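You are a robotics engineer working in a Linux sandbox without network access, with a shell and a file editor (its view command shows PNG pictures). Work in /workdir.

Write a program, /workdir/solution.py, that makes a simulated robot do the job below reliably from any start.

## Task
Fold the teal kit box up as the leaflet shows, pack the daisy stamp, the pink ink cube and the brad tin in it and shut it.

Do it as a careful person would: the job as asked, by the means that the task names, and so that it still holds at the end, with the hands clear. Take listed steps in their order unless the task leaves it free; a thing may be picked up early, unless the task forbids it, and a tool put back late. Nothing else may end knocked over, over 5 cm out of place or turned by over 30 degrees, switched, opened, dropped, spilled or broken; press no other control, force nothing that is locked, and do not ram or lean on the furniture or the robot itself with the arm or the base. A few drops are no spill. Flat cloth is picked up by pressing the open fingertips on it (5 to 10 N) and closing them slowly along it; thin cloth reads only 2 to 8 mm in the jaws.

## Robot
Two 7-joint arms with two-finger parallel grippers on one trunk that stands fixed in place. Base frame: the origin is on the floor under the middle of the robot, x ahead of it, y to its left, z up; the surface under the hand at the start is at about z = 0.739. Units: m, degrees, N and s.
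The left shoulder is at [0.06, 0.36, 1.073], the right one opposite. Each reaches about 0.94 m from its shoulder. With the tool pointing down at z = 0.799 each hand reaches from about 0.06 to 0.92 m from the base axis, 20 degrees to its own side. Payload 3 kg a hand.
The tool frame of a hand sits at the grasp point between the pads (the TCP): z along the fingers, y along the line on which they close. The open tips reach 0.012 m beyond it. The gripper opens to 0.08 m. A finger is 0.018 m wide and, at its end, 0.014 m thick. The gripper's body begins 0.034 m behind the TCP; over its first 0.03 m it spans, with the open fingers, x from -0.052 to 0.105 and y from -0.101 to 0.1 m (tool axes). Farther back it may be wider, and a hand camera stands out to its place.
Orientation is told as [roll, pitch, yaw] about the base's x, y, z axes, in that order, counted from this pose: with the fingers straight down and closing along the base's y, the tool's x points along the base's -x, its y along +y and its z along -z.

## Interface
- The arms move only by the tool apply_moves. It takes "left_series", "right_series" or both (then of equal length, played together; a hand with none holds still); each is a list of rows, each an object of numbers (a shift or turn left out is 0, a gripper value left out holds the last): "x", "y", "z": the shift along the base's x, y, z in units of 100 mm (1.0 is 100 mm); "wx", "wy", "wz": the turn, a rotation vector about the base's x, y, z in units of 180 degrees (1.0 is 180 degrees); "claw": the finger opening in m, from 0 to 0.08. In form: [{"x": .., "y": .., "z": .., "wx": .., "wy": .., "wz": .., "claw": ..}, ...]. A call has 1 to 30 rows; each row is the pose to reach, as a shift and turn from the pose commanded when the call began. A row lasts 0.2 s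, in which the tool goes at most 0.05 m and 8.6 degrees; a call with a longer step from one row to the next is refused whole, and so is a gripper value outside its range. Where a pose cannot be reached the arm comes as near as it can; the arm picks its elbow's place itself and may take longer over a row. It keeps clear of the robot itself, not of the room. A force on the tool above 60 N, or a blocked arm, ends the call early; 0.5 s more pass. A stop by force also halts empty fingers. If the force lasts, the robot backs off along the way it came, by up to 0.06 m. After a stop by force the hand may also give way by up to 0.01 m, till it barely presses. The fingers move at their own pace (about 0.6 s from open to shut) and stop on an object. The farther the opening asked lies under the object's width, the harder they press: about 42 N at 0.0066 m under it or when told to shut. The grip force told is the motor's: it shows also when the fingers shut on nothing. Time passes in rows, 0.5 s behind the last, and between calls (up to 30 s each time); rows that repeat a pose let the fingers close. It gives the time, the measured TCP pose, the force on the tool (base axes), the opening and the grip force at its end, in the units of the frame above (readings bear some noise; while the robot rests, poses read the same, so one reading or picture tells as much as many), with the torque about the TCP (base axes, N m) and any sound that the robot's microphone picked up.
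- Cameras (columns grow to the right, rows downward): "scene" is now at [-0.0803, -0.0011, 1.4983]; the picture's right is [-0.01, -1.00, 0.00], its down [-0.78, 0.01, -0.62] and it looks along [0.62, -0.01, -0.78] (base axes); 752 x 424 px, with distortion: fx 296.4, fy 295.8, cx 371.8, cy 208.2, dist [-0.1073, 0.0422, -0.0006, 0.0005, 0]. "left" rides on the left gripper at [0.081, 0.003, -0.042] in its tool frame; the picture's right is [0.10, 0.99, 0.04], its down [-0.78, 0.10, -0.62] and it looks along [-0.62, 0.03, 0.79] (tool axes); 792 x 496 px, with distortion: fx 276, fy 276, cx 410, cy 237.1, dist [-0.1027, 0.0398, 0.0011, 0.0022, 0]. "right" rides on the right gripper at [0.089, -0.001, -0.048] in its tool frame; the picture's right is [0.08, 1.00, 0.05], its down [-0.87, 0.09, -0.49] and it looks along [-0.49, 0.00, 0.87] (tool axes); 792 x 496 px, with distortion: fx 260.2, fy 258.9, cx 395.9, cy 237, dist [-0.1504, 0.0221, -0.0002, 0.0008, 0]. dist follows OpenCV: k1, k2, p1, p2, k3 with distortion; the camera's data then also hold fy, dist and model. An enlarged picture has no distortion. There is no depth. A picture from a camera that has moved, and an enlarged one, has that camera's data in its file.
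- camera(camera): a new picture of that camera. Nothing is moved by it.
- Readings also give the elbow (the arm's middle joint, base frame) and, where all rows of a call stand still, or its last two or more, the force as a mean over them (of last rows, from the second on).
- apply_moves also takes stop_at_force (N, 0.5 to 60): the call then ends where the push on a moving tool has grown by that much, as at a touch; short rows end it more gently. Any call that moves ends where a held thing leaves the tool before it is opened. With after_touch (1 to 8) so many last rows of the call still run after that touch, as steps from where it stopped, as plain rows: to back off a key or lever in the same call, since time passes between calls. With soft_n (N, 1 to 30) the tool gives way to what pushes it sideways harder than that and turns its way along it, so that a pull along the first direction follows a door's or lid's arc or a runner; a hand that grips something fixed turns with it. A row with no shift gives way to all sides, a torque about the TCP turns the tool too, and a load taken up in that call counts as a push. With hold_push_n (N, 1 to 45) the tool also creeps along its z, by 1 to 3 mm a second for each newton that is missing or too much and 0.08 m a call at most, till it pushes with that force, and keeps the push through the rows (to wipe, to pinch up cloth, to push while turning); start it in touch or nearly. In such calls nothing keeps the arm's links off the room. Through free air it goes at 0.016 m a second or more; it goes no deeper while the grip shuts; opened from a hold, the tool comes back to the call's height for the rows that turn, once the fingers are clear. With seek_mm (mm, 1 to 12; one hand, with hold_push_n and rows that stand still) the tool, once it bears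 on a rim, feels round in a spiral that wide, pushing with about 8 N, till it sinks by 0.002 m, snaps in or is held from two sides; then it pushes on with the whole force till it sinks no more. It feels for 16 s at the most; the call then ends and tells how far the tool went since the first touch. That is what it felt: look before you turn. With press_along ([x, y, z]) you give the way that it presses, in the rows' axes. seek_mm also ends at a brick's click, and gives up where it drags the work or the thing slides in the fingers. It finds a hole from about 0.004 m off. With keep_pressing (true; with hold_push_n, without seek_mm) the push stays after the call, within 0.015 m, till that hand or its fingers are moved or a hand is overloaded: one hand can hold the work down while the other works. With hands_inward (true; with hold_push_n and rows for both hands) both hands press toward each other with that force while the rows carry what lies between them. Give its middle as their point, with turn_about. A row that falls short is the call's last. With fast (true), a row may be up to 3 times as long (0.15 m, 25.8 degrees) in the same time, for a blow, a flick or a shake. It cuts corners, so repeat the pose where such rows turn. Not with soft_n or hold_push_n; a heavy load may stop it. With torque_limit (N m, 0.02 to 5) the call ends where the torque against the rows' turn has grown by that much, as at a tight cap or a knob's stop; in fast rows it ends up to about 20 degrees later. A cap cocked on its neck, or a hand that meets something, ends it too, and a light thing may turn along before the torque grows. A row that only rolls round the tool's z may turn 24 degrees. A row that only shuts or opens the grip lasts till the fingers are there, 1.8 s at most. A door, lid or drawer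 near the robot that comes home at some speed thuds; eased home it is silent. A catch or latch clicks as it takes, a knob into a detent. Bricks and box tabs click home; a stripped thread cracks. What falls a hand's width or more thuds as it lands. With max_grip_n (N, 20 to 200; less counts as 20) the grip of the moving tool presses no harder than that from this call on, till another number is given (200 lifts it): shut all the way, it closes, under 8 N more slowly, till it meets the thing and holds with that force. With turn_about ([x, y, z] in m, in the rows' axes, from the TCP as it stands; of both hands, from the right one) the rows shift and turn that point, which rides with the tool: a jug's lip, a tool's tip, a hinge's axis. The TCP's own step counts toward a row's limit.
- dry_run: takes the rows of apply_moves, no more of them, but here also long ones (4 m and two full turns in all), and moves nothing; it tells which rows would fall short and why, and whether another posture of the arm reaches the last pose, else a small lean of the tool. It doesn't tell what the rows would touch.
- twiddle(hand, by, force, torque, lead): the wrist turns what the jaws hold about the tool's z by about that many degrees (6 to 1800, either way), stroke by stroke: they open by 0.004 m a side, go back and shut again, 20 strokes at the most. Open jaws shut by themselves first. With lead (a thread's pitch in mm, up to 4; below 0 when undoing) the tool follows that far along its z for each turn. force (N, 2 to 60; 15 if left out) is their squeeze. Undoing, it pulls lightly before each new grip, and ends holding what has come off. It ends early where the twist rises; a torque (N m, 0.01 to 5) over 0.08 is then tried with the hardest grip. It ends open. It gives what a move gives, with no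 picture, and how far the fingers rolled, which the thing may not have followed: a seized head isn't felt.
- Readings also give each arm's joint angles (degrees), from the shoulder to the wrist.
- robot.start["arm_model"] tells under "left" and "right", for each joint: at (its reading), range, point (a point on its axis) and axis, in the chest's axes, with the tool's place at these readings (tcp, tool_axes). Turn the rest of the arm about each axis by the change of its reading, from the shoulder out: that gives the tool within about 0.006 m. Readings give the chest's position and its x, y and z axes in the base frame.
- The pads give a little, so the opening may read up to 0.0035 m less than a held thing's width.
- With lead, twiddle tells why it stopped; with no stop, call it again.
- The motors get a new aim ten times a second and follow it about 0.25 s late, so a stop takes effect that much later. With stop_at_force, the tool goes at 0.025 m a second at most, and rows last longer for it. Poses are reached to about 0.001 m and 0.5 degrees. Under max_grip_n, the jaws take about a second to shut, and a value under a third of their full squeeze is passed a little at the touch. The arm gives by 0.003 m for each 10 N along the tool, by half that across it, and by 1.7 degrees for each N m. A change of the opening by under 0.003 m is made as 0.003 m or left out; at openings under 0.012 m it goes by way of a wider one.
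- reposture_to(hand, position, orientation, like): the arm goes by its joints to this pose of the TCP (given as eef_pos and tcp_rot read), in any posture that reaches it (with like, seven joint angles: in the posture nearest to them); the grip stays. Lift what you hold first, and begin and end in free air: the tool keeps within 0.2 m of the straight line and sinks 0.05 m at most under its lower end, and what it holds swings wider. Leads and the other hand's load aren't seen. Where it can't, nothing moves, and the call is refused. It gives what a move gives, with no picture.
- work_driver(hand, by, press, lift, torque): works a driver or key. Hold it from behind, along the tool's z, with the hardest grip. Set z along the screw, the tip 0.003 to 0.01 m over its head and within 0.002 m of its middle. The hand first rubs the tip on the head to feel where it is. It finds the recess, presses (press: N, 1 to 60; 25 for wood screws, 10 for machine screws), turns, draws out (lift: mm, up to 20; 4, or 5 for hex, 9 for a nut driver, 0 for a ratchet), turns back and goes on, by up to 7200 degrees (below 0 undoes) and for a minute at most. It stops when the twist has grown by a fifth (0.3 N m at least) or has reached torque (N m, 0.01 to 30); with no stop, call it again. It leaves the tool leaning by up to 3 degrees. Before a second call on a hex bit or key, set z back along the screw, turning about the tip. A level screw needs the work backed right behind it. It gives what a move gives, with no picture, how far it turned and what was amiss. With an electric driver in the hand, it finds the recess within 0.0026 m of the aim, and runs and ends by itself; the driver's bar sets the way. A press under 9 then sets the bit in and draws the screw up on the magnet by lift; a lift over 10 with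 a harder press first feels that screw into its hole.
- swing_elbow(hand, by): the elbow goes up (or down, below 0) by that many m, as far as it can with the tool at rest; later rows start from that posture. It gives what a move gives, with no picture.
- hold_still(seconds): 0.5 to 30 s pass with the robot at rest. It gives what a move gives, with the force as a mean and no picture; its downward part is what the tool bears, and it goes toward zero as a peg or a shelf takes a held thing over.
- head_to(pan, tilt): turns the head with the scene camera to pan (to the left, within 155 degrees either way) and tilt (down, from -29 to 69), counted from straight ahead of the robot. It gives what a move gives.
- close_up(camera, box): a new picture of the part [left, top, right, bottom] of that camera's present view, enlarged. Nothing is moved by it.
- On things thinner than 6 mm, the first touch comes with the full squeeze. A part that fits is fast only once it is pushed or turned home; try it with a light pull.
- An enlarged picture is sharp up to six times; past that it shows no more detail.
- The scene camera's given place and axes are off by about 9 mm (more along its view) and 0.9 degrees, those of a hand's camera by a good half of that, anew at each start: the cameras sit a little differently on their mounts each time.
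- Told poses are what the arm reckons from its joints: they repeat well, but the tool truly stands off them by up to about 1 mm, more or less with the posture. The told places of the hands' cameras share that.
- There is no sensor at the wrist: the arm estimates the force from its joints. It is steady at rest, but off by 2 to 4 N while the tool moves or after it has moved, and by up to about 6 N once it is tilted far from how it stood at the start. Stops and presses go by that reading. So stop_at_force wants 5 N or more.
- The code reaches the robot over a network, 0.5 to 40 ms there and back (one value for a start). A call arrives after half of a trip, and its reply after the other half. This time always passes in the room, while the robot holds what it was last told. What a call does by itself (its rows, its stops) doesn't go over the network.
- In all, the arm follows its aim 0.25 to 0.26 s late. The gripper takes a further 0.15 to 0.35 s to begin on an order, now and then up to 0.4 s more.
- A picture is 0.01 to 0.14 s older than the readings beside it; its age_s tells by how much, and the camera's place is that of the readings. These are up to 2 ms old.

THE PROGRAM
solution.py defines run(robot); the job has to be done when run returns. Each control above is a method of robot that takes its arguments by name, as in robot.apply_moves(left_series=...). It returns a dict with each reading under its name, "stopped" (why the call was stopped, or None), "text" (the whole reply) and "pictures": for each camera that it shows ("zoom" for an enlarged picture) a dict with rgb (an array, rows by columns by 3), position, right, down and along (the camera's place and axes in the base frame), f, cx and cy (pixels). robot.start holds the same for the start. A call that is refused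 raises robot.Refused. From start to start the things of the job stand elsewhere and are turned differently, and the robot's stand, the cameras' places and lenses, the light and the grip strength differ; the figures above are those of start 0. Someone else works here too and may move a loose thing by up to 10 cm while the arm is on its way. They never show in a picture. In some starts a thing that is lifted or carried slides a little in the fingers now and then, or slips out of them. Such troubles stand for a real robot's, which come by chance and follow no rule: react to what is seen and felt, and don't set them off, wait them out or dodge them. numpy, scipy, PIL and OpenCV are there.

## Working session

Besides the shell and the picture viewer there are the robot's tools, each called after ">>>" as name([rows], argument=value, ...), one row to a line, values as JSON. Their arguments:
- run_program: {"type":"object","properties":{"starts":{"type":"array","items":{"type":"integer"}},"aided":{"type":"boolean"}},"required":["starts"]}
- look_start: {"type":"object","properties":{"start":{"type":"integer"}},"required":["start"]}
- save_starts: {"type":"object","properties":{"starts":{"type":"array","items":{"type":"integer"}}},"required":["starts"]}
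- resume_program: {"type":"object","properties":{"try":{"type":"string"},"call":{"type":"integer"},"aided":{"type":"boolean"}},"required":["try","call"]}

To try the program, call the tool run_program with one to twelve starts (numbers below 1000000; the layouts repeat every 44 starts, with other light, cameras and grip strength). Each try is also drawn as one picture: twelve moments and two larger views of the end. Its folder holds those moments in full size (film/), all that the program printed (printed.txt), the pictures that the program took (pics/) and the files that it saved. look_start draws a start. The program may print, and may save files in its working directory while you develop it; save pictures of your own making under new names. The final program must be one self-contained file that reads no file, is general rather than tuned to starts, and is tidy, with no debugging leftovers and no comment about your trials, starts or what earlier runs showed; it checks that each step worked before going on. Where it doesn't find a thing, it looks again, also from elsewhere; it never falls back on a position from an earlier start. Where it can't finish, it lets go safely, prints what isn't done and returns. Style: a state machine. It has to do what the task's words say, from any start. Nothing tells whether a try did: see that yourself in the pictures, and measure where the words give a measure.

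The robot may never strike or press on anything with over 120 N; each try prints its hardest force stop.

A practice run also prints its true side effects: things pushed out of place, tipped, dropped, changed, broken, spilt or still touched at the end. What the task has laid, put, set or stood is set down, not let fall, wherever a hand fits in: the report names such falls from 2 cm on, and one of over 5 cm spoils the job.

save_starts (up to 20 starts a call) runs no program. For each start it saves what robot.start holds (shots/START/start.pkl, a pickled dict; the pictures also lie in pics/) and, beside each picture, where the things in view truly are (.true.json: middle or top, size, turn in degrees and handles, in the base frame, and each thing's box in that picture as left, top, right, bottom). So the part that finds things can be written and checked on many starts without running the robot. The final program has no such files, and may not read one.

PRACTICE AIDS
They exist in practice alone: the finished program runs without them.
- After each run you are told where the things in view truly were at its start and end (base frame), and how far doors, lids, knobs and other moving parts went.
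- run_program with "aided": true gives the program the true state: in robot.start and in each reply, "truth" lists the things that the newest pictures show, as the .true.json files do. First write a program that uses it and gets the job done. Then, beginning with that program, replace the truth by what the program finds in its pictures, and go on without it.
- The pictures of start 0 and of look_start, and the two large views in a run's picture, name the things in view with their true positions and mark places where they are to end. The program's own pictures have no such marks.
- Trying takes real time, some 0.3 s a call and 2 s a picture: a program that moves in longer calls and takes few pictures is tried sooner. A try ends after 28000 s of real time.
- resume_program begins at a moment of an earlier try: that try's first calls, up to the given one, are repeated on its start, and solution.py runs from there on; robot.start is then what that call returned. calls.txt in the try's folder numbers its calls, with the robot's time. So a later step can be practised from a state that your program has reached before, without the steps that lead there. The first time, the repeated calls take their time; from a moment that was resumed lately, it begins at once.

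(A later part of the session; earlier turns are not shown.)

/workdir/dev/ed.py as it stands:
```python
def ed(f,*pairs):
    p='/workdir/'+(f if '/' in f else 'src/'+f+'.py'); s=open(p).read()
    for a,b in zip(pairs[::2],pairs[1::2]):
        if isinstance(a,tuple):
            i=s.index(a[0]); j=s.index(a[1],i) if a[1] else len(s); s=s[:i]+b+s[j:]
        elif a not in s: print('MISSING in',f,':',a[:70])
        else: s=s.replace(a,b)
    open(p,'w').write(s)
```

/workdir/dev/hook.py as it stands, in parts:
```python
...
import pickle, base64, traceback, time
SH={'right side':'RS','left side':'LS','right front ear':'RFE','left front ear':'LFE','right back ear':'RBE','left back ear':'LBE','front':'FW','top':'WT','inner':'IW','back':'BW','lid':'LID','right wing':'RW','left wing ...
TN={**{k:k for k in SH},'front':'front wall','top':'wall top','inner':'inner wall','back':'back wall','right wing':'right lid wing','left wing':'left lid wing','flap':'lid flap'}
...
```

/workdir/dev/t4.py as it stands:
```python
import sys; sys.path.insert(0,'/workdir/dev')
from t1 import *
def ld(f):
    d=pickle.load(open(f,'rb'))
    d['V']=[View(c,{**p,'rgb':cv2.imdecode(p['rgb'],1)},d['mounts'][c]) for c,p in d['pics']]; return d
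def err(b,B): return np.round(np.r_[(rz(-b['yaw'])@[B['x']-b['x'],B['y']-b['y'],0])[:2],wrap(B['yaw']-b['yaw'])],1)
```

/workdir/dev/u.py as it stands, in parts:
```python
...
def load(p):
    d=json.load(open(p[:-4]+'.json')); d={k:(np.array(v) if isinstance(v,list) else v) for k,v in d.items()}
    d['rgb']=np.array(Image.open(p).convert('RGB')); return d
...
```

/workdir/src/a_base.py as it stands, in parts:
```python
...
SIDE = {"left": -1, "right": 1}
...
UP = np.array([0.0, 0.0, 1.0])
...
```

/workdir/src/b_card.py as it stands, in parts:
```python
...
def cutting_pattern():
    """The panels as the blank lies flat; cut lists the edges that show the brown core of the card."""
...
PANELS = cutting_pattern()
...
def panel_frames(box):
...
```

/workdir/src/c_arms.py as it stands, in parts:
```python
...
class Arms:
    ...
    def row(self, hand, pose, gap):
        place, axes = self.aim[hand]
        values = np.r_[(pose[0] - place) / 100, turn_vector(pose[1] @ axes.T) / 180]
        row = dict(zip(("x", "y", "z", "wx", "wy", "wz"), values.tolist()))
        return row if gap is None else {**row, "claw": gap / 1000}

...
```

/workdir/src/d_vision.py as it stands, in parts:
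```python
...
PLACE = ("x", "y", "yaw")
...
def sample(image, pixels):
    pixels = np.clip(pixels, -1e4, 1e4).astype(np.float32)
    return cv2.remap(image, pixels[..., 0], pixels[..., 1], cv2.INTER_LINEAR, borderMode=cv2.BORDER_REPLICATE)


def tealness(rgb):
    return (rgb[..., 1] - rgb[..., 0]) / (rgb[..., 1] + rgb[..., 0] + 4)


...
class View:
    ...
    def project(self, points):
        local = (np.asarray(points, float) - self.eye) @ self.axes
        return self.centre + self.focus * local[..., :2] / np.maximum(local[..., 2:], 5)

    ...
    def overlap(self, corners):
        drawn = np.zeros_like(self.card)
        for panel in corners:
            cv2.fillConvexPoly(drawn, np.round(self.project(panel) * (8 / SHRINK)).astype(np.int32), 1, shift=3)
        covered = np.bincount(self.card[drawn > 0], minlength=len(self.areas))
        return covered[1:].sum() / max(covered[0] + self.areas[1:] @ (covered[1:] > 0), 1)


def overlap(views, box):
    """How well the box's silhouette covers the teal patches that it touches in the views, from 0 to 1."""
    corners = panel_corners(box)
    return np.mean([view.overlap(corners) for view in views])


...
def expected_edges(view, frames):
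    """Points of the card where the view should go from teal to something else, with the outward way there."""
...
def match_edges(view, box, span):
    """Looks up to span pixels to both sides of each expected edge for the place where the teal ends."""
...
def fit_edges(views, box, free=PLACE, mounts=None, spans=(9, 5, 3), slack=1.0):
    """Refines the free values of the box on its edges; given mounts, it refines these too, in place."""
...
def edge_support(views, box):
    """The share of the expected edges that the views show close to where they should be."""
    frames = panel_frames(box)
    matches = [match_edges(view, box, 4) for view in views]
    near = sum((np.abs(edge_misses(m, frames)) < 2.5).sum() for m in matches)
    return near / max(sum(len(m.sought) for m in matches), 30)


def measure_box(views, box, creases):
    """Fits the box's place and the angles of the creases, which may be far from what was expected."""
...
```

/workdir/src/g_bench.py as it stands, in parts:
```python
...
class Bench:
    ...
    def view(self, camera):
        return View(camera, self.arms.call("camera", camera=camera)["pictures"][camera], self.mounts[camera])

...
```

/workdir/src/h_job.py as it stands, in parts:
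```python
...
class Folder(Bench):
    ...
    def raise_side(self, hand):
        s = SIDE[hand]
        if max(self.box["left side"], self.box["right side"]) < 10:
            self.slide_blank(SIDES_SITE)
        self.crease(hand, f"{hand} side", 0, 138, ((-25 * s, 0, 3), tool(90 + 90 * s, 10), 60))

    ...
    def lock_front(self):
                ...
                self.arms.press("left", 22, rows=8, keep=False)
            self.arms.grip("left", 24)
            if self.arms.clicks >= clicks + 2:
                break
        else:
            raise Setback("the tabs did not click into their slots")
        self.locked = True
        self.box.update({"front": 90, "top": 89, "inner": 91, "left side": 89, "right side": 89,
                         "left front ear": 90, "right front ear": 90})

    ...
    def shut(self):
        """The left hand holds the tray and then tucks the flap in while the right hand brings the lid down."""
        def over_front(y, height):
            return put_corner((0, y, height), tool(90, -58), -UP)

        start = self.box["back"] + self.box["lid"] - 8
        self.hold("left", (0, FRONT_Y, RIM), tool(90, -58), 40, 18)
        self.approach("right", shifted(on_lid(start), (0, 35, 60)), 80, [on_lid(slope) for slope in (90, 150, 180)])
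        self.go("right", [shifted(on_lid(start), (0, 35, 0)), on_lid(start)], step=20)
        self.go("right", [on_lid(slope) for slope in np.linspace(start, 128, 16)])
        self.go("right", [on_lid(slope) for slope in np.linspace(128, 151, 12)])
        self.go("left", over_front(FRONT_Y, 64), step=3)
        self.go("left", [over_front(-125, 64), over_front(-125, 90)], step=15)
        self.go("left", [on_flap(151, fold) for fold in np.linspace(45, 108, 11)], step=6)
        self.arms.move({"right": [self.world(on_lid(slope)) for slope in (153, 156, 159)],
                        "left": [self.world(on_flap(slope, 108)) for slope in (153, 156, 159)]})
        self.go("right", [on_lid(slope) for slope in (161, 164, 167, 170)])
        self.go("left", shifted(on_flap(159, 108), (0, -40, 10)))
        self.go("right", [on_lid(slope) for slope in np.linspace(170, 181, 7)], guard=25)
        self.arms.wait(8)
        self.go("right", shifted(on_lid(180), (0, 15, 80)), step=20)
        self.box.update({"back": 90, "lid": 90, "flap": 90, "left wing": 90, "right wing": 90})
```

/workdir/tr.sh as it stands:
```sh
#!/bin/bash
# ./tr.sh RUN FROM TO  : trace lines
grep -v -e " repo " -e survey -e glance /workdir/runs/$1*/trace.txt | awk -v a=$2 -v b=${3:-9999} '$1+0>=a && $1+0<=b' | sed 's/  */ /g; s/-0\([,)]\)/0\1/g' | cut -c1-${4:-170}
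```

```bash
cd /workdir && for d in runs/044_start0 runs/047_start{22,24,55,98} runs/049*; do echo $d; awk '/== lock/{f=1} /== raise the back/{f=0} f' $d/trace.txt | grep -v "hold\|glance" | awk '/lock_f.* P L/&&!g{z=$4} /catch_/{c++} c==2&&k<3{if(k==0)printf "%s ",z; s=$0; sub(/^[0-9]+ [a-z_]+:[0-9]+ +/,"",s); gsub(/ +/," ",s); printf "%s; ",s; k++; if(k==3){print ""; c=0;k=0}}' | sed 's/g3[34]//g; s/L(-5[0-9.]*,/(/g; s/box([^)]*)/&/g' | cut -c1-230; done
```

```text
runs/044_start0
(-216.7,12.0)F(0,-2,7) (-206.7,12.2)F(-0,-14,3) | box(-1,0,0) ; (-179.7,71.6)F(-3,-6,2) | FW=17 WT=27 IW=14 box(-1,2,0) ; (-219.0,19.2)F(-1,-1,-1) | FW=4 WT=10 IW=1 box(-1,1,0) ; 
runs/047_start22
(-217.4,12.0)F(-0,-2,7) (-206.3,12.2)F(-0,-13,4)g32 | box(-2,0,0) ; (-181.3,71.8)F(-2,-5,1) | FW=21 WT=19 IW=14 box(-3,3,0) ; (-218.1,19.5)F(-2,-1,3) | FW=5 WT=5 IW=0 ; 
runs/047_start24
(-216.7,11.6)F(0,-2,9) (-207.2,11.9)F(-1,-14,2)g31 | box(-1,0,0) ; (-180.1,72.0)F(-3,-5,-1) | FW=19 WT=25 IW=14 box(-1,1,0) ; (-219.2,19.6)F(-1,-1,0) | FW=5 WT=10 IW=1 ; 
runs/047_start55
(-216.9,11.9)F(1,-1,6) (-207.8,12.1)F(1,-18,3)g31 | box(-2,-1,0) ; (-180.6,72.3)F(-2,-7,1) | FW=15 WT=31 IW=15 box(-2,0,0) t1 ; (-219.2,20.1)F(1,-1,0) | FW=0 WT=12 IW=3 box(-2,-1,0) ; 
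runs/047_start98
(-216.1,12.2)F(2,0,8) (-206.9,12.4)F(0,-14,3)g32 | box(-2,0,0) ; (-180.4,72.0)F(-2,-4,-1) | FW=18 WT=24 IW=14 box(-3,2,0) ; (-218.2,19.6)F(0,1,-1) | FW=5 WT=9 IW=1 ; 
runs/049_start0
(-217.1,12.2)F(0,-0,7) (-206.9,13.3)F(0,-10,2) | box(-1,1,0) ; (-178.7,72.8)F(-0,-1,-0) | WT=5 IW=-2 box(-1,2,0) ; (-219.2,20.2)F(-0,1,-1) | ; 
(-217.0,11.9)F(3,-4,9) (-207.0,12.4)F(-2,-14,1) | box(0,0,0) ; (-181.0,71.4)F(-2,-5,0) | FW=18 WT=25 IW=13 box(0,1,0) t1 ; (-219.4,19.7)F(-0,-1,0) | FW=4 WT=10 IW=1 box(0,1,0) ; 
(-216.9,12.3)F(2,-2,8) (-205.6,12.1)F(-1,-9,2) | box(1,0,0) ; (-180.5,72.0)F(-0,-5,0) | FW=18 WT=23 IW=10 BW=4 box(1,0,0) t4 ; (-219.9,19.0)F(2,-0,0) | FW=5 WT=10 IW=1 BW=0 box(1,0,0) ; 
(-216.6,11.9)F(1,-4,9) (-206.7,13.1)F(-1,-14,3)g32 | FW=0 WT=14 IW=5 box(0,1,0) ; (-180.2,71.8)F(-2,-6,-0) | FW=18 WT=22 IW=10 BW=5 box(0,1,0) t5 ; (-219.1,20.3)F(1,-1,2) | FW=6 WT=10 IW=1 BW=0 box(0,1,0) ; 
runs/049_start14
(-216.7,12.1)F(1,-2,10) (-208.0,12.2)F(-2,-13,3)g32 | box(-2,-2,0) ; (-180.5,71.4)F(-3,-6,-2) | FW=16 WT=29 IW=15 box(-2,0,0) ; (-219.3,19.8)F(1,1,3) | FW=2 WT=11 IW=1 ; 
(-217.2,12.1)F(-2,-1,7) (-206.7,12.9)F(-2,-11,4)g32 | FW=0 WT=13 IW=3 box(0,-1,0) ; (-180.2,71.9)F(-2,-2,1) | FW=16 WT=27 IW=11 BW=5 box(-1,-1,0) t5 ; (-219.2,19.9)F(-1,2,2) | FW=3 WT=12 IW=1 BW=0 box(-1,-1,0) ; 
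runs/049_start21
(-216.8,12.0)F(3,-5,9) (-206.1,11.9)F(-0,-10,1) | box(0,0,0) ; (-181.3,72.2)F(-2,-6,2) | FW=21 WT=20 IW=14 box(-1,1,0) ; (-219.2,19.8)F(1,-1,0) | FW=6 WT=6 IW=1 ; 
runs/049_start32
(-217.1,12.5)F(2,-4,9) (-206.2,12.6)F(-0,-14,5)g31 | box(-2,1,0) ; (-179.8,72.2)F(-1,-7,0) | FW=18 WT=24 IW=14 box(-2,2,0) ; (-218.8,19.1)F(1,-1,1) | FW=5 WT=9 IW=1 ; 
runs/049_start33
(-217.4,11.6)F(-1,-1,9) (-206.6,11.9)F(-2,-14,1)g32 | box(0,1,0) ; (-180.0,71.6)F(-5,-6,0) | FW=19 WT=24 IW=15 box(-1,2,0) ; (-218.4,19.8)F(1,0,1) | FW=5 WT=9 IW=1 ; 
runs/049_start37
(-216.6,11.9)F(2,-1,10) (-207.2,12.3)F(-1,-12,2)g32 | box(-2,-1,0) ; (-180.8,71.7)F(-1,-4,1) | FW=17 WT=26 IW=14 box(-2,0,0) ; (-218.4,19.6)F(-0,-0,0) | FW=4 WT=10 IW=1 ; 
```

```bash
cd /workdir && ./tr.sh 049_start33 285 304 150; ./tr.sh 049_start0 48 51 150;  ./tr.sh 049_start0 368 376 150; ./tr.sh 049_start37 107 110 150
```

```text
286 lock_f:1215 R(-0.4,69.4,141.7)F(1,1,1)g80 | 
287 lock_f:1215 R(-0.1,68.2,66.4)F(1,2,1)g80 | 
288 lock_f:1215 P R(-1.5,67.9,63.0)F(2,2,20)g78 | RS=83 
289 lock_f:1216 P R(-1.8,67.7,58.6)F(4,3,27)g70 | RS=89 LS=85 box(-1,2,0) 
290 lock_f:1217 L(-52.3,-162.1,81.3)F(-2,-3,2)g34 | FW=32 WT=27 IW=13 
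291 lock_f:1219 L(-52.3,-74.5,91.0)F(-1,-7,3)g34 | RFE=90 LFE=91 FW=91 WT=32 
292 lock_f:1220 L(-50.8,-62.2,60.5)F(-2,1,11)g34 | LS=87 LFE=96 WT=78 
293 lock_f:1221 L(-50.7,-59.7,32.9)F(-1,-2,8)g34 | LS=92 LFE=91 RBE=69 LBE=79 WT=98 IW=42 box(-4,5,2) 
294 lock_f:1222 R(-10.1,124.3,200.7)F(0,2,1)g72 | IW=40 box(-3,3,3) 
295 lock_f:1223 L(-50.2,-56.6,31.2)F(0,1,5)g34 | IW=44 box(-4,2,2) 
296 lock_f:1224 L(-50.5,-60.8,31.1)F(1,-2,5)g25 | IW=55 box(-2,0,0) stopped in row 1 (left hand): the held thing left the tool; the commanded pose is 
297 lock_f:1224 L(-50.5,-60.8,31.1)F(1,-2,5)g25 | 
298 lock_f:1225 L(-50.5,-61.0,26.5)F(0,-2,17)g25 | IW=58 
299 lock_f:1228 L(-50.3,-64.0,26.1)F(-1,1,13)g16 | LS=88 WT=75 IW=94 box(-2,1,0) 
300 lock_f:1229 L(-50.3,-64.1,26.1)F(-1,1,13)g16 | 
301 lock_f:1232 L(-50.3,-64.2,26.5)F(-2,1,1)g24 | WT=70 IW=108 box(-2,4,0) 
302 lock_f:1228 L(-50.3,-64.2,26.4)F(-1,0,1)g9 | WT=72 BW=-1 box(-2,5,0) t1 
303 lock_f:1229 L(-50.3,-64.2,26.4)F(0,-1,3)g9 | 
304 lock_f:1231 P L(-50.6,-63.2,26.4)F(0,-4,22)g9 | box(-2,5,0) 
48 slide_:1018 L(-91.3,28.7,19.4)F(-1,0,0)g0 R(91.9,-29.0,18.9)F(1,1,2)g0 | 
49 slide_:1018 L(-91.1,28.6,15.8)F(-4,3,10)g0 R(91.5,-29.3,15.8)F(-2,-2,15)g0 | 
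50 slide_:1019 L(-85.3,82.2,16.0)F(-1,2,2)g0 R(4.0,-86.5,16.3)F(0,0,0)g0 | box(-44,-3,-41) stopped in row 16 (left hand): the force on the tool passed
51 R(4.6,-89.1,65.4)F(1,1,0)g0 | box(-42,-3,-41) 
368 lock_f:1215 R(0.3,68.2,65.7)F(-1,2,1)g80 | 
369 lock_f:1215 P R(-0.0,67.9,54.9)F(1,1,15)g80 | RS=92 RBE=84 FW=2 box(10,0,0) 
370 lock_f:1216 P R(-0.0,68.8,33.8)F(0,0,12)g72 | RBE=80 LBE=60 box(17,3,-1) t1 
371 lock_f:1217 L(-52.0,-162.1,79.9)F(2,-2,-2)g34 | RS=81 LS=76 RBE=75 LBE=70 FW=5 box(18,25,-3) 
372 lock_f:1219 L(-52.1,-74.0,90.3)F(0,-2,0)g34 | 
373 lock_f:1220 L(-50.2,-62.3,61.8)F(1,-2,12)g34 | LFE=88 
374 lock_f:1221 L(-49.8,-55.2,53.3)F(12,-3,57)g36 | LS=92 LFE=108 box(8,24,-2) 
375 lock_f:1222 R(2.3,68.0,20.7)F(0,0,1)g72 | LS=80 LFE=88 box(8,22,-2) stopped in row 2 (left hand): the force on the tool passed its limit at 61 N (
376 L(-56.5,-62.8,100.9)F(-2,-3,-1)g34 | LFE=86 
107 crease:1144 R(159.8,0.4,28.6)F(0,-2,1)g0 | RS=24 
108 crease:1145 R(152.0,-0.5,15.4)F(0,0,0)g0 | 
109 crease:1146 R(136.6,0.2,17.2)F(0,-3,0)g0 | box(-3,0,0) stopped in row 4 (left hand): the force on the tool passed its limit at 60 N (the readings 
110 R(143.4,0.4,65.9)F(-1,-2,1)g0 | 
```

```bash
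cd /workdir && ./tr.sh 049_start32 350 352 330;  ./tr.sh 049_start32 369 371 130; ./tr.sh 049_start32 419 452 150 | grep -v "find \(pink\|brad\)"; grep -h "stamp\|cube\|tin " runs/049_start32/log.txt | grep -v "==\|SETB" | head; cat dev/t9.py; grep -ho "[LR]BE=[0-9]*/[0-9]*" runs/04[79]*/log.txt | sort | uniq -c | awk '{printf "%s×%s ",$2,$1}'
```

```text
350 crease:1138 R(44.8,315.2,86.1)F(0,0,-1)g0 | 
352 crease:1139 L(-48.7,205.2,131.4)F(-2,-1,0)g20 | ['left hand out of reach, approached as far as the arm can: row 3 (row 3: the arm would meet the other arm; short by 0.008 m and 0.0 degrees)']
369 crease:1137 P R(45.3,315.6,12.1)F(2,-5,8)g0 | 
370 crease:1138 R(44.7,315.8,86.5)F(0,-1,-2)g0 | 
420 pick:1376 L(-103.9,-124.5,96.4)F(0,-2,1)g80 | 
421 check_:1368 hold L(-103.9,-124.5,96.4)F(0,-2,0)g80 | 
423 pick:1380 L(-104.1,-122.9,48.9)F(-1,-1,1)g64 | 
424 pick:1381 L(-104.4,-123.6,26.8)F(1,-2,0)g64 | 
425 pick:1383 L(-104.4,-123.6,26.8)F(1,-2,0)g49 | 
426 set_do:1390 L(-90.6,-90.6,80.6)F(-1,-2,0)g2 | stopped in row 4 (left hand): the held thing left the tool; the commanded pose is now the measured o
427 set_do:1390 L(-52.1,1.7,80.8)F(0,-2,-1)g0 | 
428 L(-51.7,2.3,130.4)F(0,-1,-1)g0 | 
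429 L(-51.6,-51.2,214.6)F(-1,-1,1)g0 | 
440 look_f:1324 L(-189.2,-134.4,191.9)F(0,-1,1)g79 | 
443 pick:1376 L(-103.9,-124.5,96.5)F(0,-1,0)g79 | 
444 check_:1368 hold L(-103.9,-124.6,96.5)F(-1,-1,0)g79 | 
446 pick:1380 L(-104.1,-124.5,48.3)F(0,-2,0)g64 | 
447 pick:1381 L(-103.9,-124.3,26.7)F(1,-1,1)g64 | 
448 pick:1383 L(-103.9,-124.2,26.8)F(1,-1,1)g49 | 
449 daisy stamp (602,-63,806) -90.0 t0 rel (0,0,-11)
449 set_do:1390 L(-52.3,1.8,80.3)F(1,-2,-1)g49 | 
450 daisy stamp (602,-64,750) -90.0 t0 rel (0,0,-11)
450 set_do:1392 L(-52.8,2.5,23.8)F(2,-2,8)g49 | box(-1,-1,0) 
451 set_do:1397 L(-53.0,2.3,23.8)F(2,-2,2)g61 | 
452 set_do:1398 L(-52.4,1.8,94.0)F(1,-1,-1)g61 | 
531   daisy stamp (603,-66,750) -90.0 t0 rel (52,-70,-76)
531   pink ink cube (550,-66,750) 180.0 t0 rel (-1,-70,-76)
531   brad tin (498,-66,750) 84.0 t0 rel (-53,-70,-76)
534   daisy stamp (602,-63,750) -89.0 t0 rel (52,-109,-68)
from t4 import *
for f in sorted(sum((glob.glob(f'/workdir/runs/{a}.pkl') for a in sys.argv[1:]),[])):
    d=ld(f); V=d['V']; B=d['true']; cr=d['creases']; cr={('lid',):('back','lid','flap'),('front',):('front','top'),('flap',):('flap','back')}.get(cr,cr); t=time.time(); b=measure_box(V,d['box'],cr)
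    print(f[14:-4],err(b,B),*[f'{k}={b[k]:.0f}/{B[k]:.0f}' for k in cr],f'ov {overlap(V,b):.2f} sup {edge_support(V,b):.2f} {time.time()-t:.0f}s')
LBE=1/×1 LBE=86/79×1 LBE=86/85×1 LBE=87/81×1 LBE=87/86×1 LBE=88/82×1 LBE=88/86×3 LBE=89/85×1 LBE=90/70×1 LBE=90/71×1 LBE=90/72×1 LBE=90/79×1 LBE=90/80×1 LBE=90/87×2 LBE=90/88×1 LBE=91/87×1 RBE=85/86×1 RBE=87/70×1 RBE=87/75×1 RBE=87/80×1 RBE=87/86×2 RBE=87/87×1 RBE=88/69×1 RBE=88/80×1 RBE=88/85×1 RBE=88/86×1 RBE=89/87×1 RBE=90/80×1 RBE=90/86×1 RBE=91/82×1 RBE=91/87×1 RBE=95/80×1 RBE=95/86×6 RBE=95/87×2 
```

```bash
cd /workdir && cat dev/t4.py | head -30; grep -H "survey.*[LR]S=" runs/04[79]*/log.txt | grep "FE=" | sed 's/runs\/04//; s/\/log.txt:/ /; s/survey.*err([^)]*)//; s/_start/_/' | tr '\n' ';' | cut -c1-1500
```

```text
import sys; sys.path.insert(0,'/workdir/dev')
from t1 import *
def ld(f):
    d=pickle.load(open(f,'rb'))
    d['V']=[View(c,{**p,'rgb':cv2.imdecode(p['rgb'],1)},d['mounts'][c]) for c,p in d['pics']]; return d
def err(b,B): return np.round(np.r_[(rz(-b['yaw'])@[B['x']-b['x'],B['y']-b['y'],0])[:2],wrap(B['yaw']-b['yaw'])],1)
7_22 #191  LS=80/80 LFE=87/86 LBE=87/86;7_22 #228  RS=80/80 RFE=86/87 RBE=90/86;7_24 #173  LS=81/81 LFE=87/86 LBE=90/88;7_24 #210  RS=81/80 RFE=85/85 RBE=89/87;7_55 #192  LS=79/80 LFE=-1/-1 LBE=1/-1;7_55 #228  LS=80/80 LFE=79/79 LBE=89/85;7_55 #265  RS=81/80 RFE=86/85 RBE=88/86;7_98 #174  LS=80/79 LFE=84/84 LBE=86/85;7_98 #210  RS=80/80 RFE=86/87 RBE=95/87;9_0 #176  LS=79/79 LFE=87/86 LBE=90/87;9_0 #213  RS=80/80 RFE=86/85 RBE=87/86;9_14 #155  LS=80/80 LFE=86/85 LBE=91/87;9_14 #191  RS=81/80 RFE=88/87 RBE=87/87;9_21 #208  LS=80/80 LFE=88/87 LBE=88/86;9_21 #245  RS=80/80 RFE=87/86 RBE=91/87;9_32 #154  LS=80/80 LFE=85/84 LBE=88/86;9_32 #191  RS=79/80 RFE=84/84 RBE=87/86;9_33 #209  LS=82/80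 LFE=87/88 LBE=90/87;9_33 #245  RS=80/80 RFE=87/86 RBE=88/85;9_37 #183  LS=80/80 LFE=88/87 LBE=88/86;9_37 #220  RS=80/80 RFE=87/87 RBE=85/86;
```

```bash
cd /workdir && export OMP_NUM_THREADS=1; cat > dev/t9.py <<'E'
"""t9.py 'saved creases filter' 'new creases, comma separated' RUNGLOB..."""
from t4 import *
SH={'right side':'RS','left side':'LS','right front ear':'RFE','left front ear':'LFE','right back ear':'RBE','left back ear':'LBE','front':'FW','top':'WT','inner':'IW','back':'BW','lid':'LID','right wing':'RW','left wing':'LW','flap':'FL'}; LG={v:k for k,v in SH.items()}
for f in sorted(sum((glob.glob(f'/workdir/runs/{a}.pkl') for a in sys.argv[3:]),[])):
    cr=pickle.load(open(f,'rb'))['creases']
    if sys.argv[1]!='*' and (not cr or SH[cr[0]] not in sys.argv[1].split(',')): continue
    d=ld(f); V=d['V']; B=d['true']; cr=tuple(dict.fromkeys(cr+tuple(LG[k] for k in (LG if sys.argv[2]=='all' else sys.argv[2].split(',')) if k))); t=time.time(); b=measure_box(V,d['box'],cr)
    print(f[16:-4].replace('start','').replace('/sv',''),err(b,B),*[f'{SH[k]}={b[k]:.0f}/{B[k]:.0f}' for k in cr if len(cr)<6 or abs(b[k]-B[k])>4],'TIP!'*(b['tipped']!=B['tipped']),f'{overlap(V,b):.2f} {edge_support(V,b):.2f} {time.time()-t:.0f}s')
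E
cd dev; python3 t9.py FW RBE,LBE '049_start[123]*/sv_*' '047*/sv_*' '049_start0/sv_[23]*' '049_start0/sv_43*'
```

```text
7_22_296 [ 0.1 -0.7 -0.4] FW=88/90 RBE=83/80 LBE=86/81  0.96 0.98 1s
7_24_277 [ 1.6  0.  -0.5] FW=85/90 RBE=88/87 LBE=91/88  0.96 0.98 1s
7_55_338 [ 1.  -0.4  0.1] FW=86/89 RBE=87/84 LBE=90/84  0.95 0.98 0s
7_98_279 [-0.5 -1.4  0.3] FW=88/89 RBE=84/80 LBE=84/79  0.96 0.92 1s
9_0_289 [ 0.2 -0.4  0.5] FW=2/-0 RBE=86/84 LBE=87/84  0.95 0.96 1s
9_0_347 [ 0.9 -0.7  0.3] FW=8/2 RBE=86/83 LBE=74/72  0.95 0.96 1s
9_0_386 [ 0.9 -0.5  0. ] FW=10/5 RBE=78/75 LBE=73/70  0.95 0.96 1s
9_0_438 [ 0.9 -0.4 -0.1] FW=88/90 RBE=76/70 LBE=80/71  0.95 0.94 1s
9_14_238 [ 0.3 -1.2  0.3] FW=8/2 RBE=89/86 LBE=89/87  0.95 0.97 1s
9_14_287 [ 1.3 -1.4  0.6] FW=87/90 RBE=105/84 LBE=89/85  0.95 0.97 1s
9_21_318 [ 0.8 -0.9 -0.5] FW=89/90 RBE=85/82 LBE=85/82  0.95 0.99 1s
9_32_259 [-0.7 -1.6 -0.2] FW=88/89 RBE=83/80 LBE=86/82  0.96 0.98 1s
9_33_318 [ 0.5 -2.   0.1] FW=89/90 RBE=84/69 LBE=80/79  0.94 0.97 1s
9_37_288 [ 0.5 -0.5 -0.1] FW=86/90 RBE=85/83 LBE=86/83  0.95 0.98 1s
```

```bash
cd /workdir/dev && export OMP_NUM_THREADS=1; cat > t14.py <<'E'
from t4 import *
rows=[]
for a in sys.argv[1:]:
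    d=ld(glob.glob(f'/workdir/runs/{a}.pkl')[0]); B=d['true']; B=fit_edges(d['V'],B); fr=panel_frames(B); row=[]
    for v in d['V']:
        P=np.concatenate([PANELS[k].outline@fr[k][1].T+fr[k][0] for k in('left back ear','right back ear')]); px=v.project(P); c=(px.min(0)+px.max(0))/2; k=380/np.ptp(px,axis=0).max()/1.15
        im=cv2.warpAffine((v.rgb*1.7).clip(0,255).astype(np.uint8),np.c_[np.eye(2)*k,190-c*k],(380,380),flags=cv2.INTER_CUBIC)
        names,_,pix,_=expected_edges(v,fr); m=match_edges(v,B,5)
        for p in pix: cv2.circle(im,tuple(np.round((p-c)*k+190).astype(int).tolist()),1,(255,0,0),-1)
        for p in m.pixels: cv2.circle(im,tuple(np.round((p-c)*k+190).astype(int).tolist()),1,(255,255,0),-1)
        row.append(im)
    rows.append(np.hstack(row))
cv2.imwrite('/tmp/a.png',np.vstack(rows)[...,::-1])
E
python3 t14.py 049_start33/sv_318 049_start14/sv_287
```

```text
(no output)
```

View /tmp/a.png

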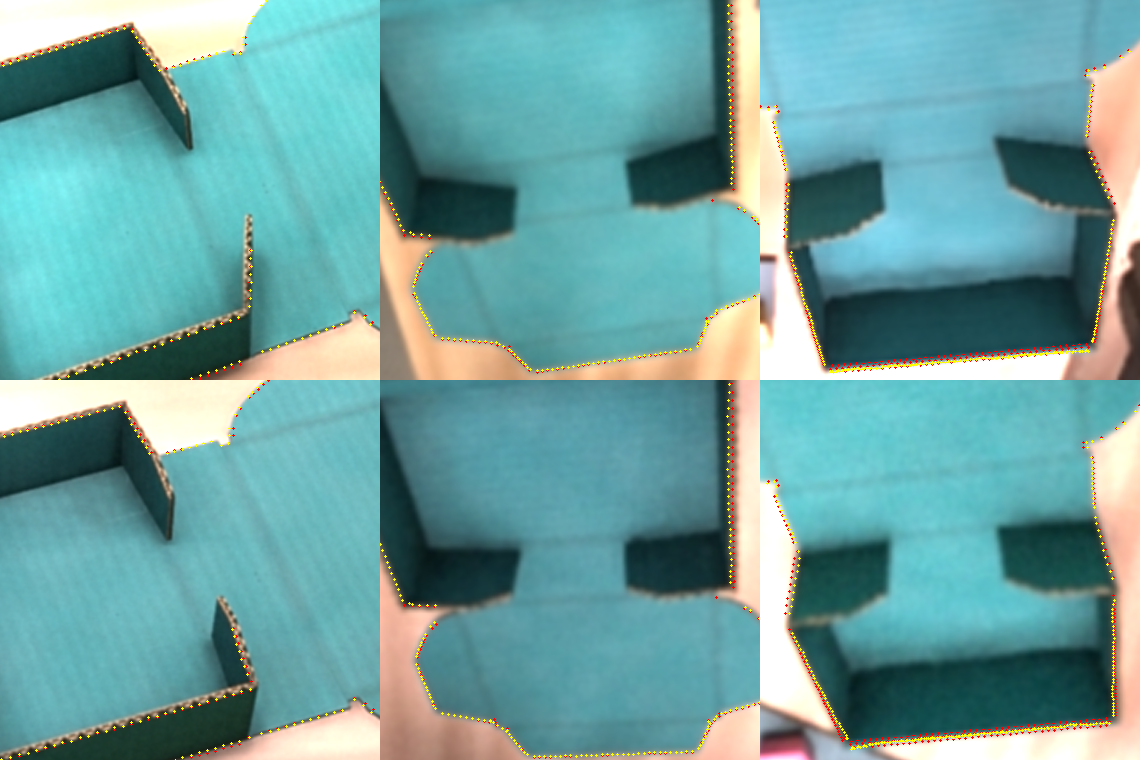

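```bash
cd /workdir/dev && export OMP_NUM_THREADS=1; python3 - <<'E'
from ed import ed
ed('d_vision','def measure_box(','''def ear_match(views, box, name):
    """How plainly the brown top edge of an ear shows as a line between the teal to both sides of it."""
    origin, axes = panel_frames(box)[name]
    outline = PANELS[name].outline
    line = np.linspace(outline[1:3], outline[2:4], 16).reshape(-1, 3)
    lines = (line + np.array([-5, 0, 5])[:, None, None] * UP) @ axes.T + origin
    teal = np.array([tealness(sample(view.rgb, view.project(lines))) for view in views]).clip(0, 0.22)
    return (teal[:, ::2].min(1) - teal[:, 1]).clip(0).mean()


def measure_box(''',"    return fit_edges(views, box, PLACE + creases)\n","""    box = fit_edges(views, box, PLACE + creases)
    for name in BACK_EARS:
        if name in creases and box[name] > 55:
            box[name] = max(range(50, 111), key=lambda angle: ear_match(views, {**box, name: angle}, name))
    return box
""")
ed('b_card',"PANELS = cutting_pattern()\n",'PANELS = cutting_pattern()\nCREASES = tuple(name for name, panel in PANELS.items() if panel.parent and "tab" not in name)\nBACK_EARS = tuple(f"{hand} back ear" for hand in SIDE)\n')
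E
python3 t9.py FW RBE,LBE '049_start[123]*/sv_*' '047*/sv_*' '049_start0/sv_[23]*' '049_start0/sv_43*' | grep -o "[LR]BE=[0-9/-]*" | tr '\n' ' '; echo;  python3 t9.py LFE,RFE '' '049*/sv_[12]*' '047*/sv_[12]*' | grep -o "[LR]BE=[0-9/-]*" | tr '\n' ' '
```

```text
RBE=81/80 LBE=84/81 RBE=87/87 LBE=89/88 RBE=85/84 LBE=86/84 RBE=81/80 LBE=81/79 RBE=85/84 LBE=87/84 RBE=84/83 LBE=75/72 RBE=77/75 LBE=73/70 RBE=71/70 LBE=73/71 RBE=88/86 LBE=89/87 RBE=86/84 LBE=87/85 RBE=83/82 LBE=84/82 RBE=81/80 LBE=84/82 RBE=70/69 LBE=80/79 RBE=84/83 LBE=85/83 
LBE=86/86 RBE=87/86 LBE=88/88 RBE=87/87 LBE=1/-1 LBE=85/85 RBE=86/86 LBE=85/85 RBE=88/87 LBE=87/87 RBE=86/86 LBE=87/87 RBE=86/87 LBE=87/86 RBE=88/87 LBE=86/86 RBE=86/86 LBE=88/87 RBE=87/85 LBE=86/86 RBE=85/86 
```

```bash
cd /workdir/dev && export OMP_NUM_THREADS=1; (python3 t9.py BW,LW,RW,FL LID '049_start33/sv_[34]*' | head -14 > /tmp/1.txt;  python3 t9.py BW,LW,RW,FL LID '049_start[12]*/sv_[345]*' '049_start3[27]/sv_[345]*' | grep -o "BW=[0-9/-]* \(LID=[0-9/-]*\)\| TIP" | tr '\n' ';' >> /tmp/1.txt) & python3 t9.py '*' all '049_start0/sv_[34]*' '049_start14/sv_*' | cut -c1-150 > /tmp/2.txt; wait; cat /tmp/1.txt; echo; cat /tmp/2.txt
```

```text
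9_33_342 [-1.2 -1.1 -0. ] BW=4/5 LID=16/14  0.93 0.84 1s
9_33_366 [-0.2 -0.6 -0. ] BW=40/41 LID=14/14  0.91 0.88 1s
9_33_380 [-0.3 -0.7 -0.1] LW=-0/1 BW=40/41 LID=14/14  0.91 0.89 1s
9_33_410 [-0.5 -0.7  0. ] LW=90/89 BW=36/36 LID=10/11  0.92 0.86 1s
9_33_434 [ 0.1 -0.6 -0.1] BW=42/42 LID=13/13  0.91 0.89 1s
9_33_464 [ 0.7 -0.8 -0.3] RW=87/89 BW=38/38 LID=11/11  0.92 0.81 1s
9_33_488 [-0.5 -1.  -0.2] BW=42/43 LID=13/13  0.91 0.83 1s
9_33_497 [-0.5 -1.1 -0.2] BW=42/43 LID=13/13  0.90 0.83 1s
BW=41/41 LID=0/-0;BW=41/41 LID=0/-0;BW=41/41 LID=0/-0;BW=41/41 LID=0/-0;BW=39/38 LID=-1/-0;BW=87/87 LID=96/93;BW=40/41 LID=0/-0;BW=40/41 LID=0/-0;BW=40/41 LID=0/-0;BW=40/41 LID=0/-0;BW=38/38 LID=0/-0;BW=88/87 LID=101/93;BW=40/41 LID=0/-0;BW=40/40 LID=0/-0;BW=40/40 LID=-0/-0;BW=40/40 LID=0/-0;BW=37/38 LID=0/-1;BW=88/87 LID=89/93;BW=41/41 LID=-0/-0;BW=41/41 LID=-0/-0;BW=41/41 LID=-0/-0;BW=40/40 LID=0/-0;BW=38/38 LID=-1/-0;BW=88/87 LID=102/93;
9_0_347 [ 0.6 -0.3  0.3] WT=1/9 IW=9/1  0.96 0.98 1s
9_0_386 [ 0.9 -0.2  0.1] WT=5/9  0.96 0.97 1s
9_0_438 [ 1.  -0.4 -0.1] WT=78/82 IW=13/97  0.95 0.99 1s
9_0_462 [-0.1 -1.  -0.1] RFE=43/86 LFE=92/86 FW=46/52 WT=105/46 IW=95/65  0.93 0.79 1s
9_0_471 [-0.5 -1.  -0.2] RFE=42/86 WT=79/46 IW=26/65  0.93 0.85 1s
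9_0_480 [-0.4 -0.8 -0.2] RFE=57/86 LFE=42/86 WT=79/46 IW=25/65  0.93 0.83 1s
9_0_489 [-0.5 -0.7 -0.2] RFE=45/86 LFE=47/86 FW=48/52 WT=104/46 IW=97/65  0.92 0.78 1s
9_0_498 [-0.4 -0.8 -0.2] RFE=58/86 LFE=72/86 WT=79/46 IW=25/65  0.93 0.84 1s
9_14_041 [-0.2 -0.6  0.3]  0.95 0.98 1s
9_14_059 [-0.  -0.5 -0. ]  0.95 0.98 1s
9_14_089 [-0.5 -1.   0. ] WT=5/-0  0.94 0.98 1s
9_14_119 [-0.5 -0.9  0.1]  0.94 0.99 1s
9_14_155 [ 0.6 -0.9 -0.1]  0.94 0.98 1s
9_14_191 [-0.7 -0.7 -0.1]  0.94 0.98 2s
9_14_210 [ 0.9 -1.2  0.2] WT=8/0 IW=-6/0  0.95 0.97 1s
9_14_238 [ 0.5 -1.   0.4] WT=3/11 IW=9/1  0.95 0.97 1s
9_14_287 [ 1.6 -1.3  0.7] WT=74/80 IW=88/99  0.95 0.98 1s
9_14_311 [ 0.  -1.   0.1] LFE=82/90 WT=88/80 IW=91/98  0.92 0.92 1s
9_14_341 [ 1.1 -1.1  0.3] RFE=110/90 LFE=79/90 WT=88/80 IW=91/98  0.91 0.91 1s
9_14_371 [ 0.5 -1.3  0.2] RFE=110/90 LFE=110/90 WT=89/80 IW=91/98  0.91 0.89 1s
9_14_401 [ 0.6 -1.7  0.5] RFE=103/90 LFE=100/90 WT=89/80 IW=91/98  0.91 0.90 1s
9_14_421 [ 0.8 -2.2  0.1] RFE=85/90 LFE=81/90 FW=85/90 WT=105/81 IW=83/98 RW=109/90  0.92 0.88 1s
9_14_448 [ 0.9 -1.5  0.1] WT=85/81 IW=5/98 RW=109/90  0.93 0.90 1s
9_14_475 [ 0.8 -1.5  0.1] WT=87/81 IW=3/98 RW=116/90  0.92 0.91 1s
9_14_503 [ 0.6 -1.6  0.1] RFE=85/90 WT=85/81 IW=5/98 RW=110/90  0.93 0.91 1s
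9_14_530 [-0.1 -0.6  0.2] FL=74/87 RS=101/89 LFE=100/90 RBE=50/89 LBE=95/89  0.92 0.86 1s
```

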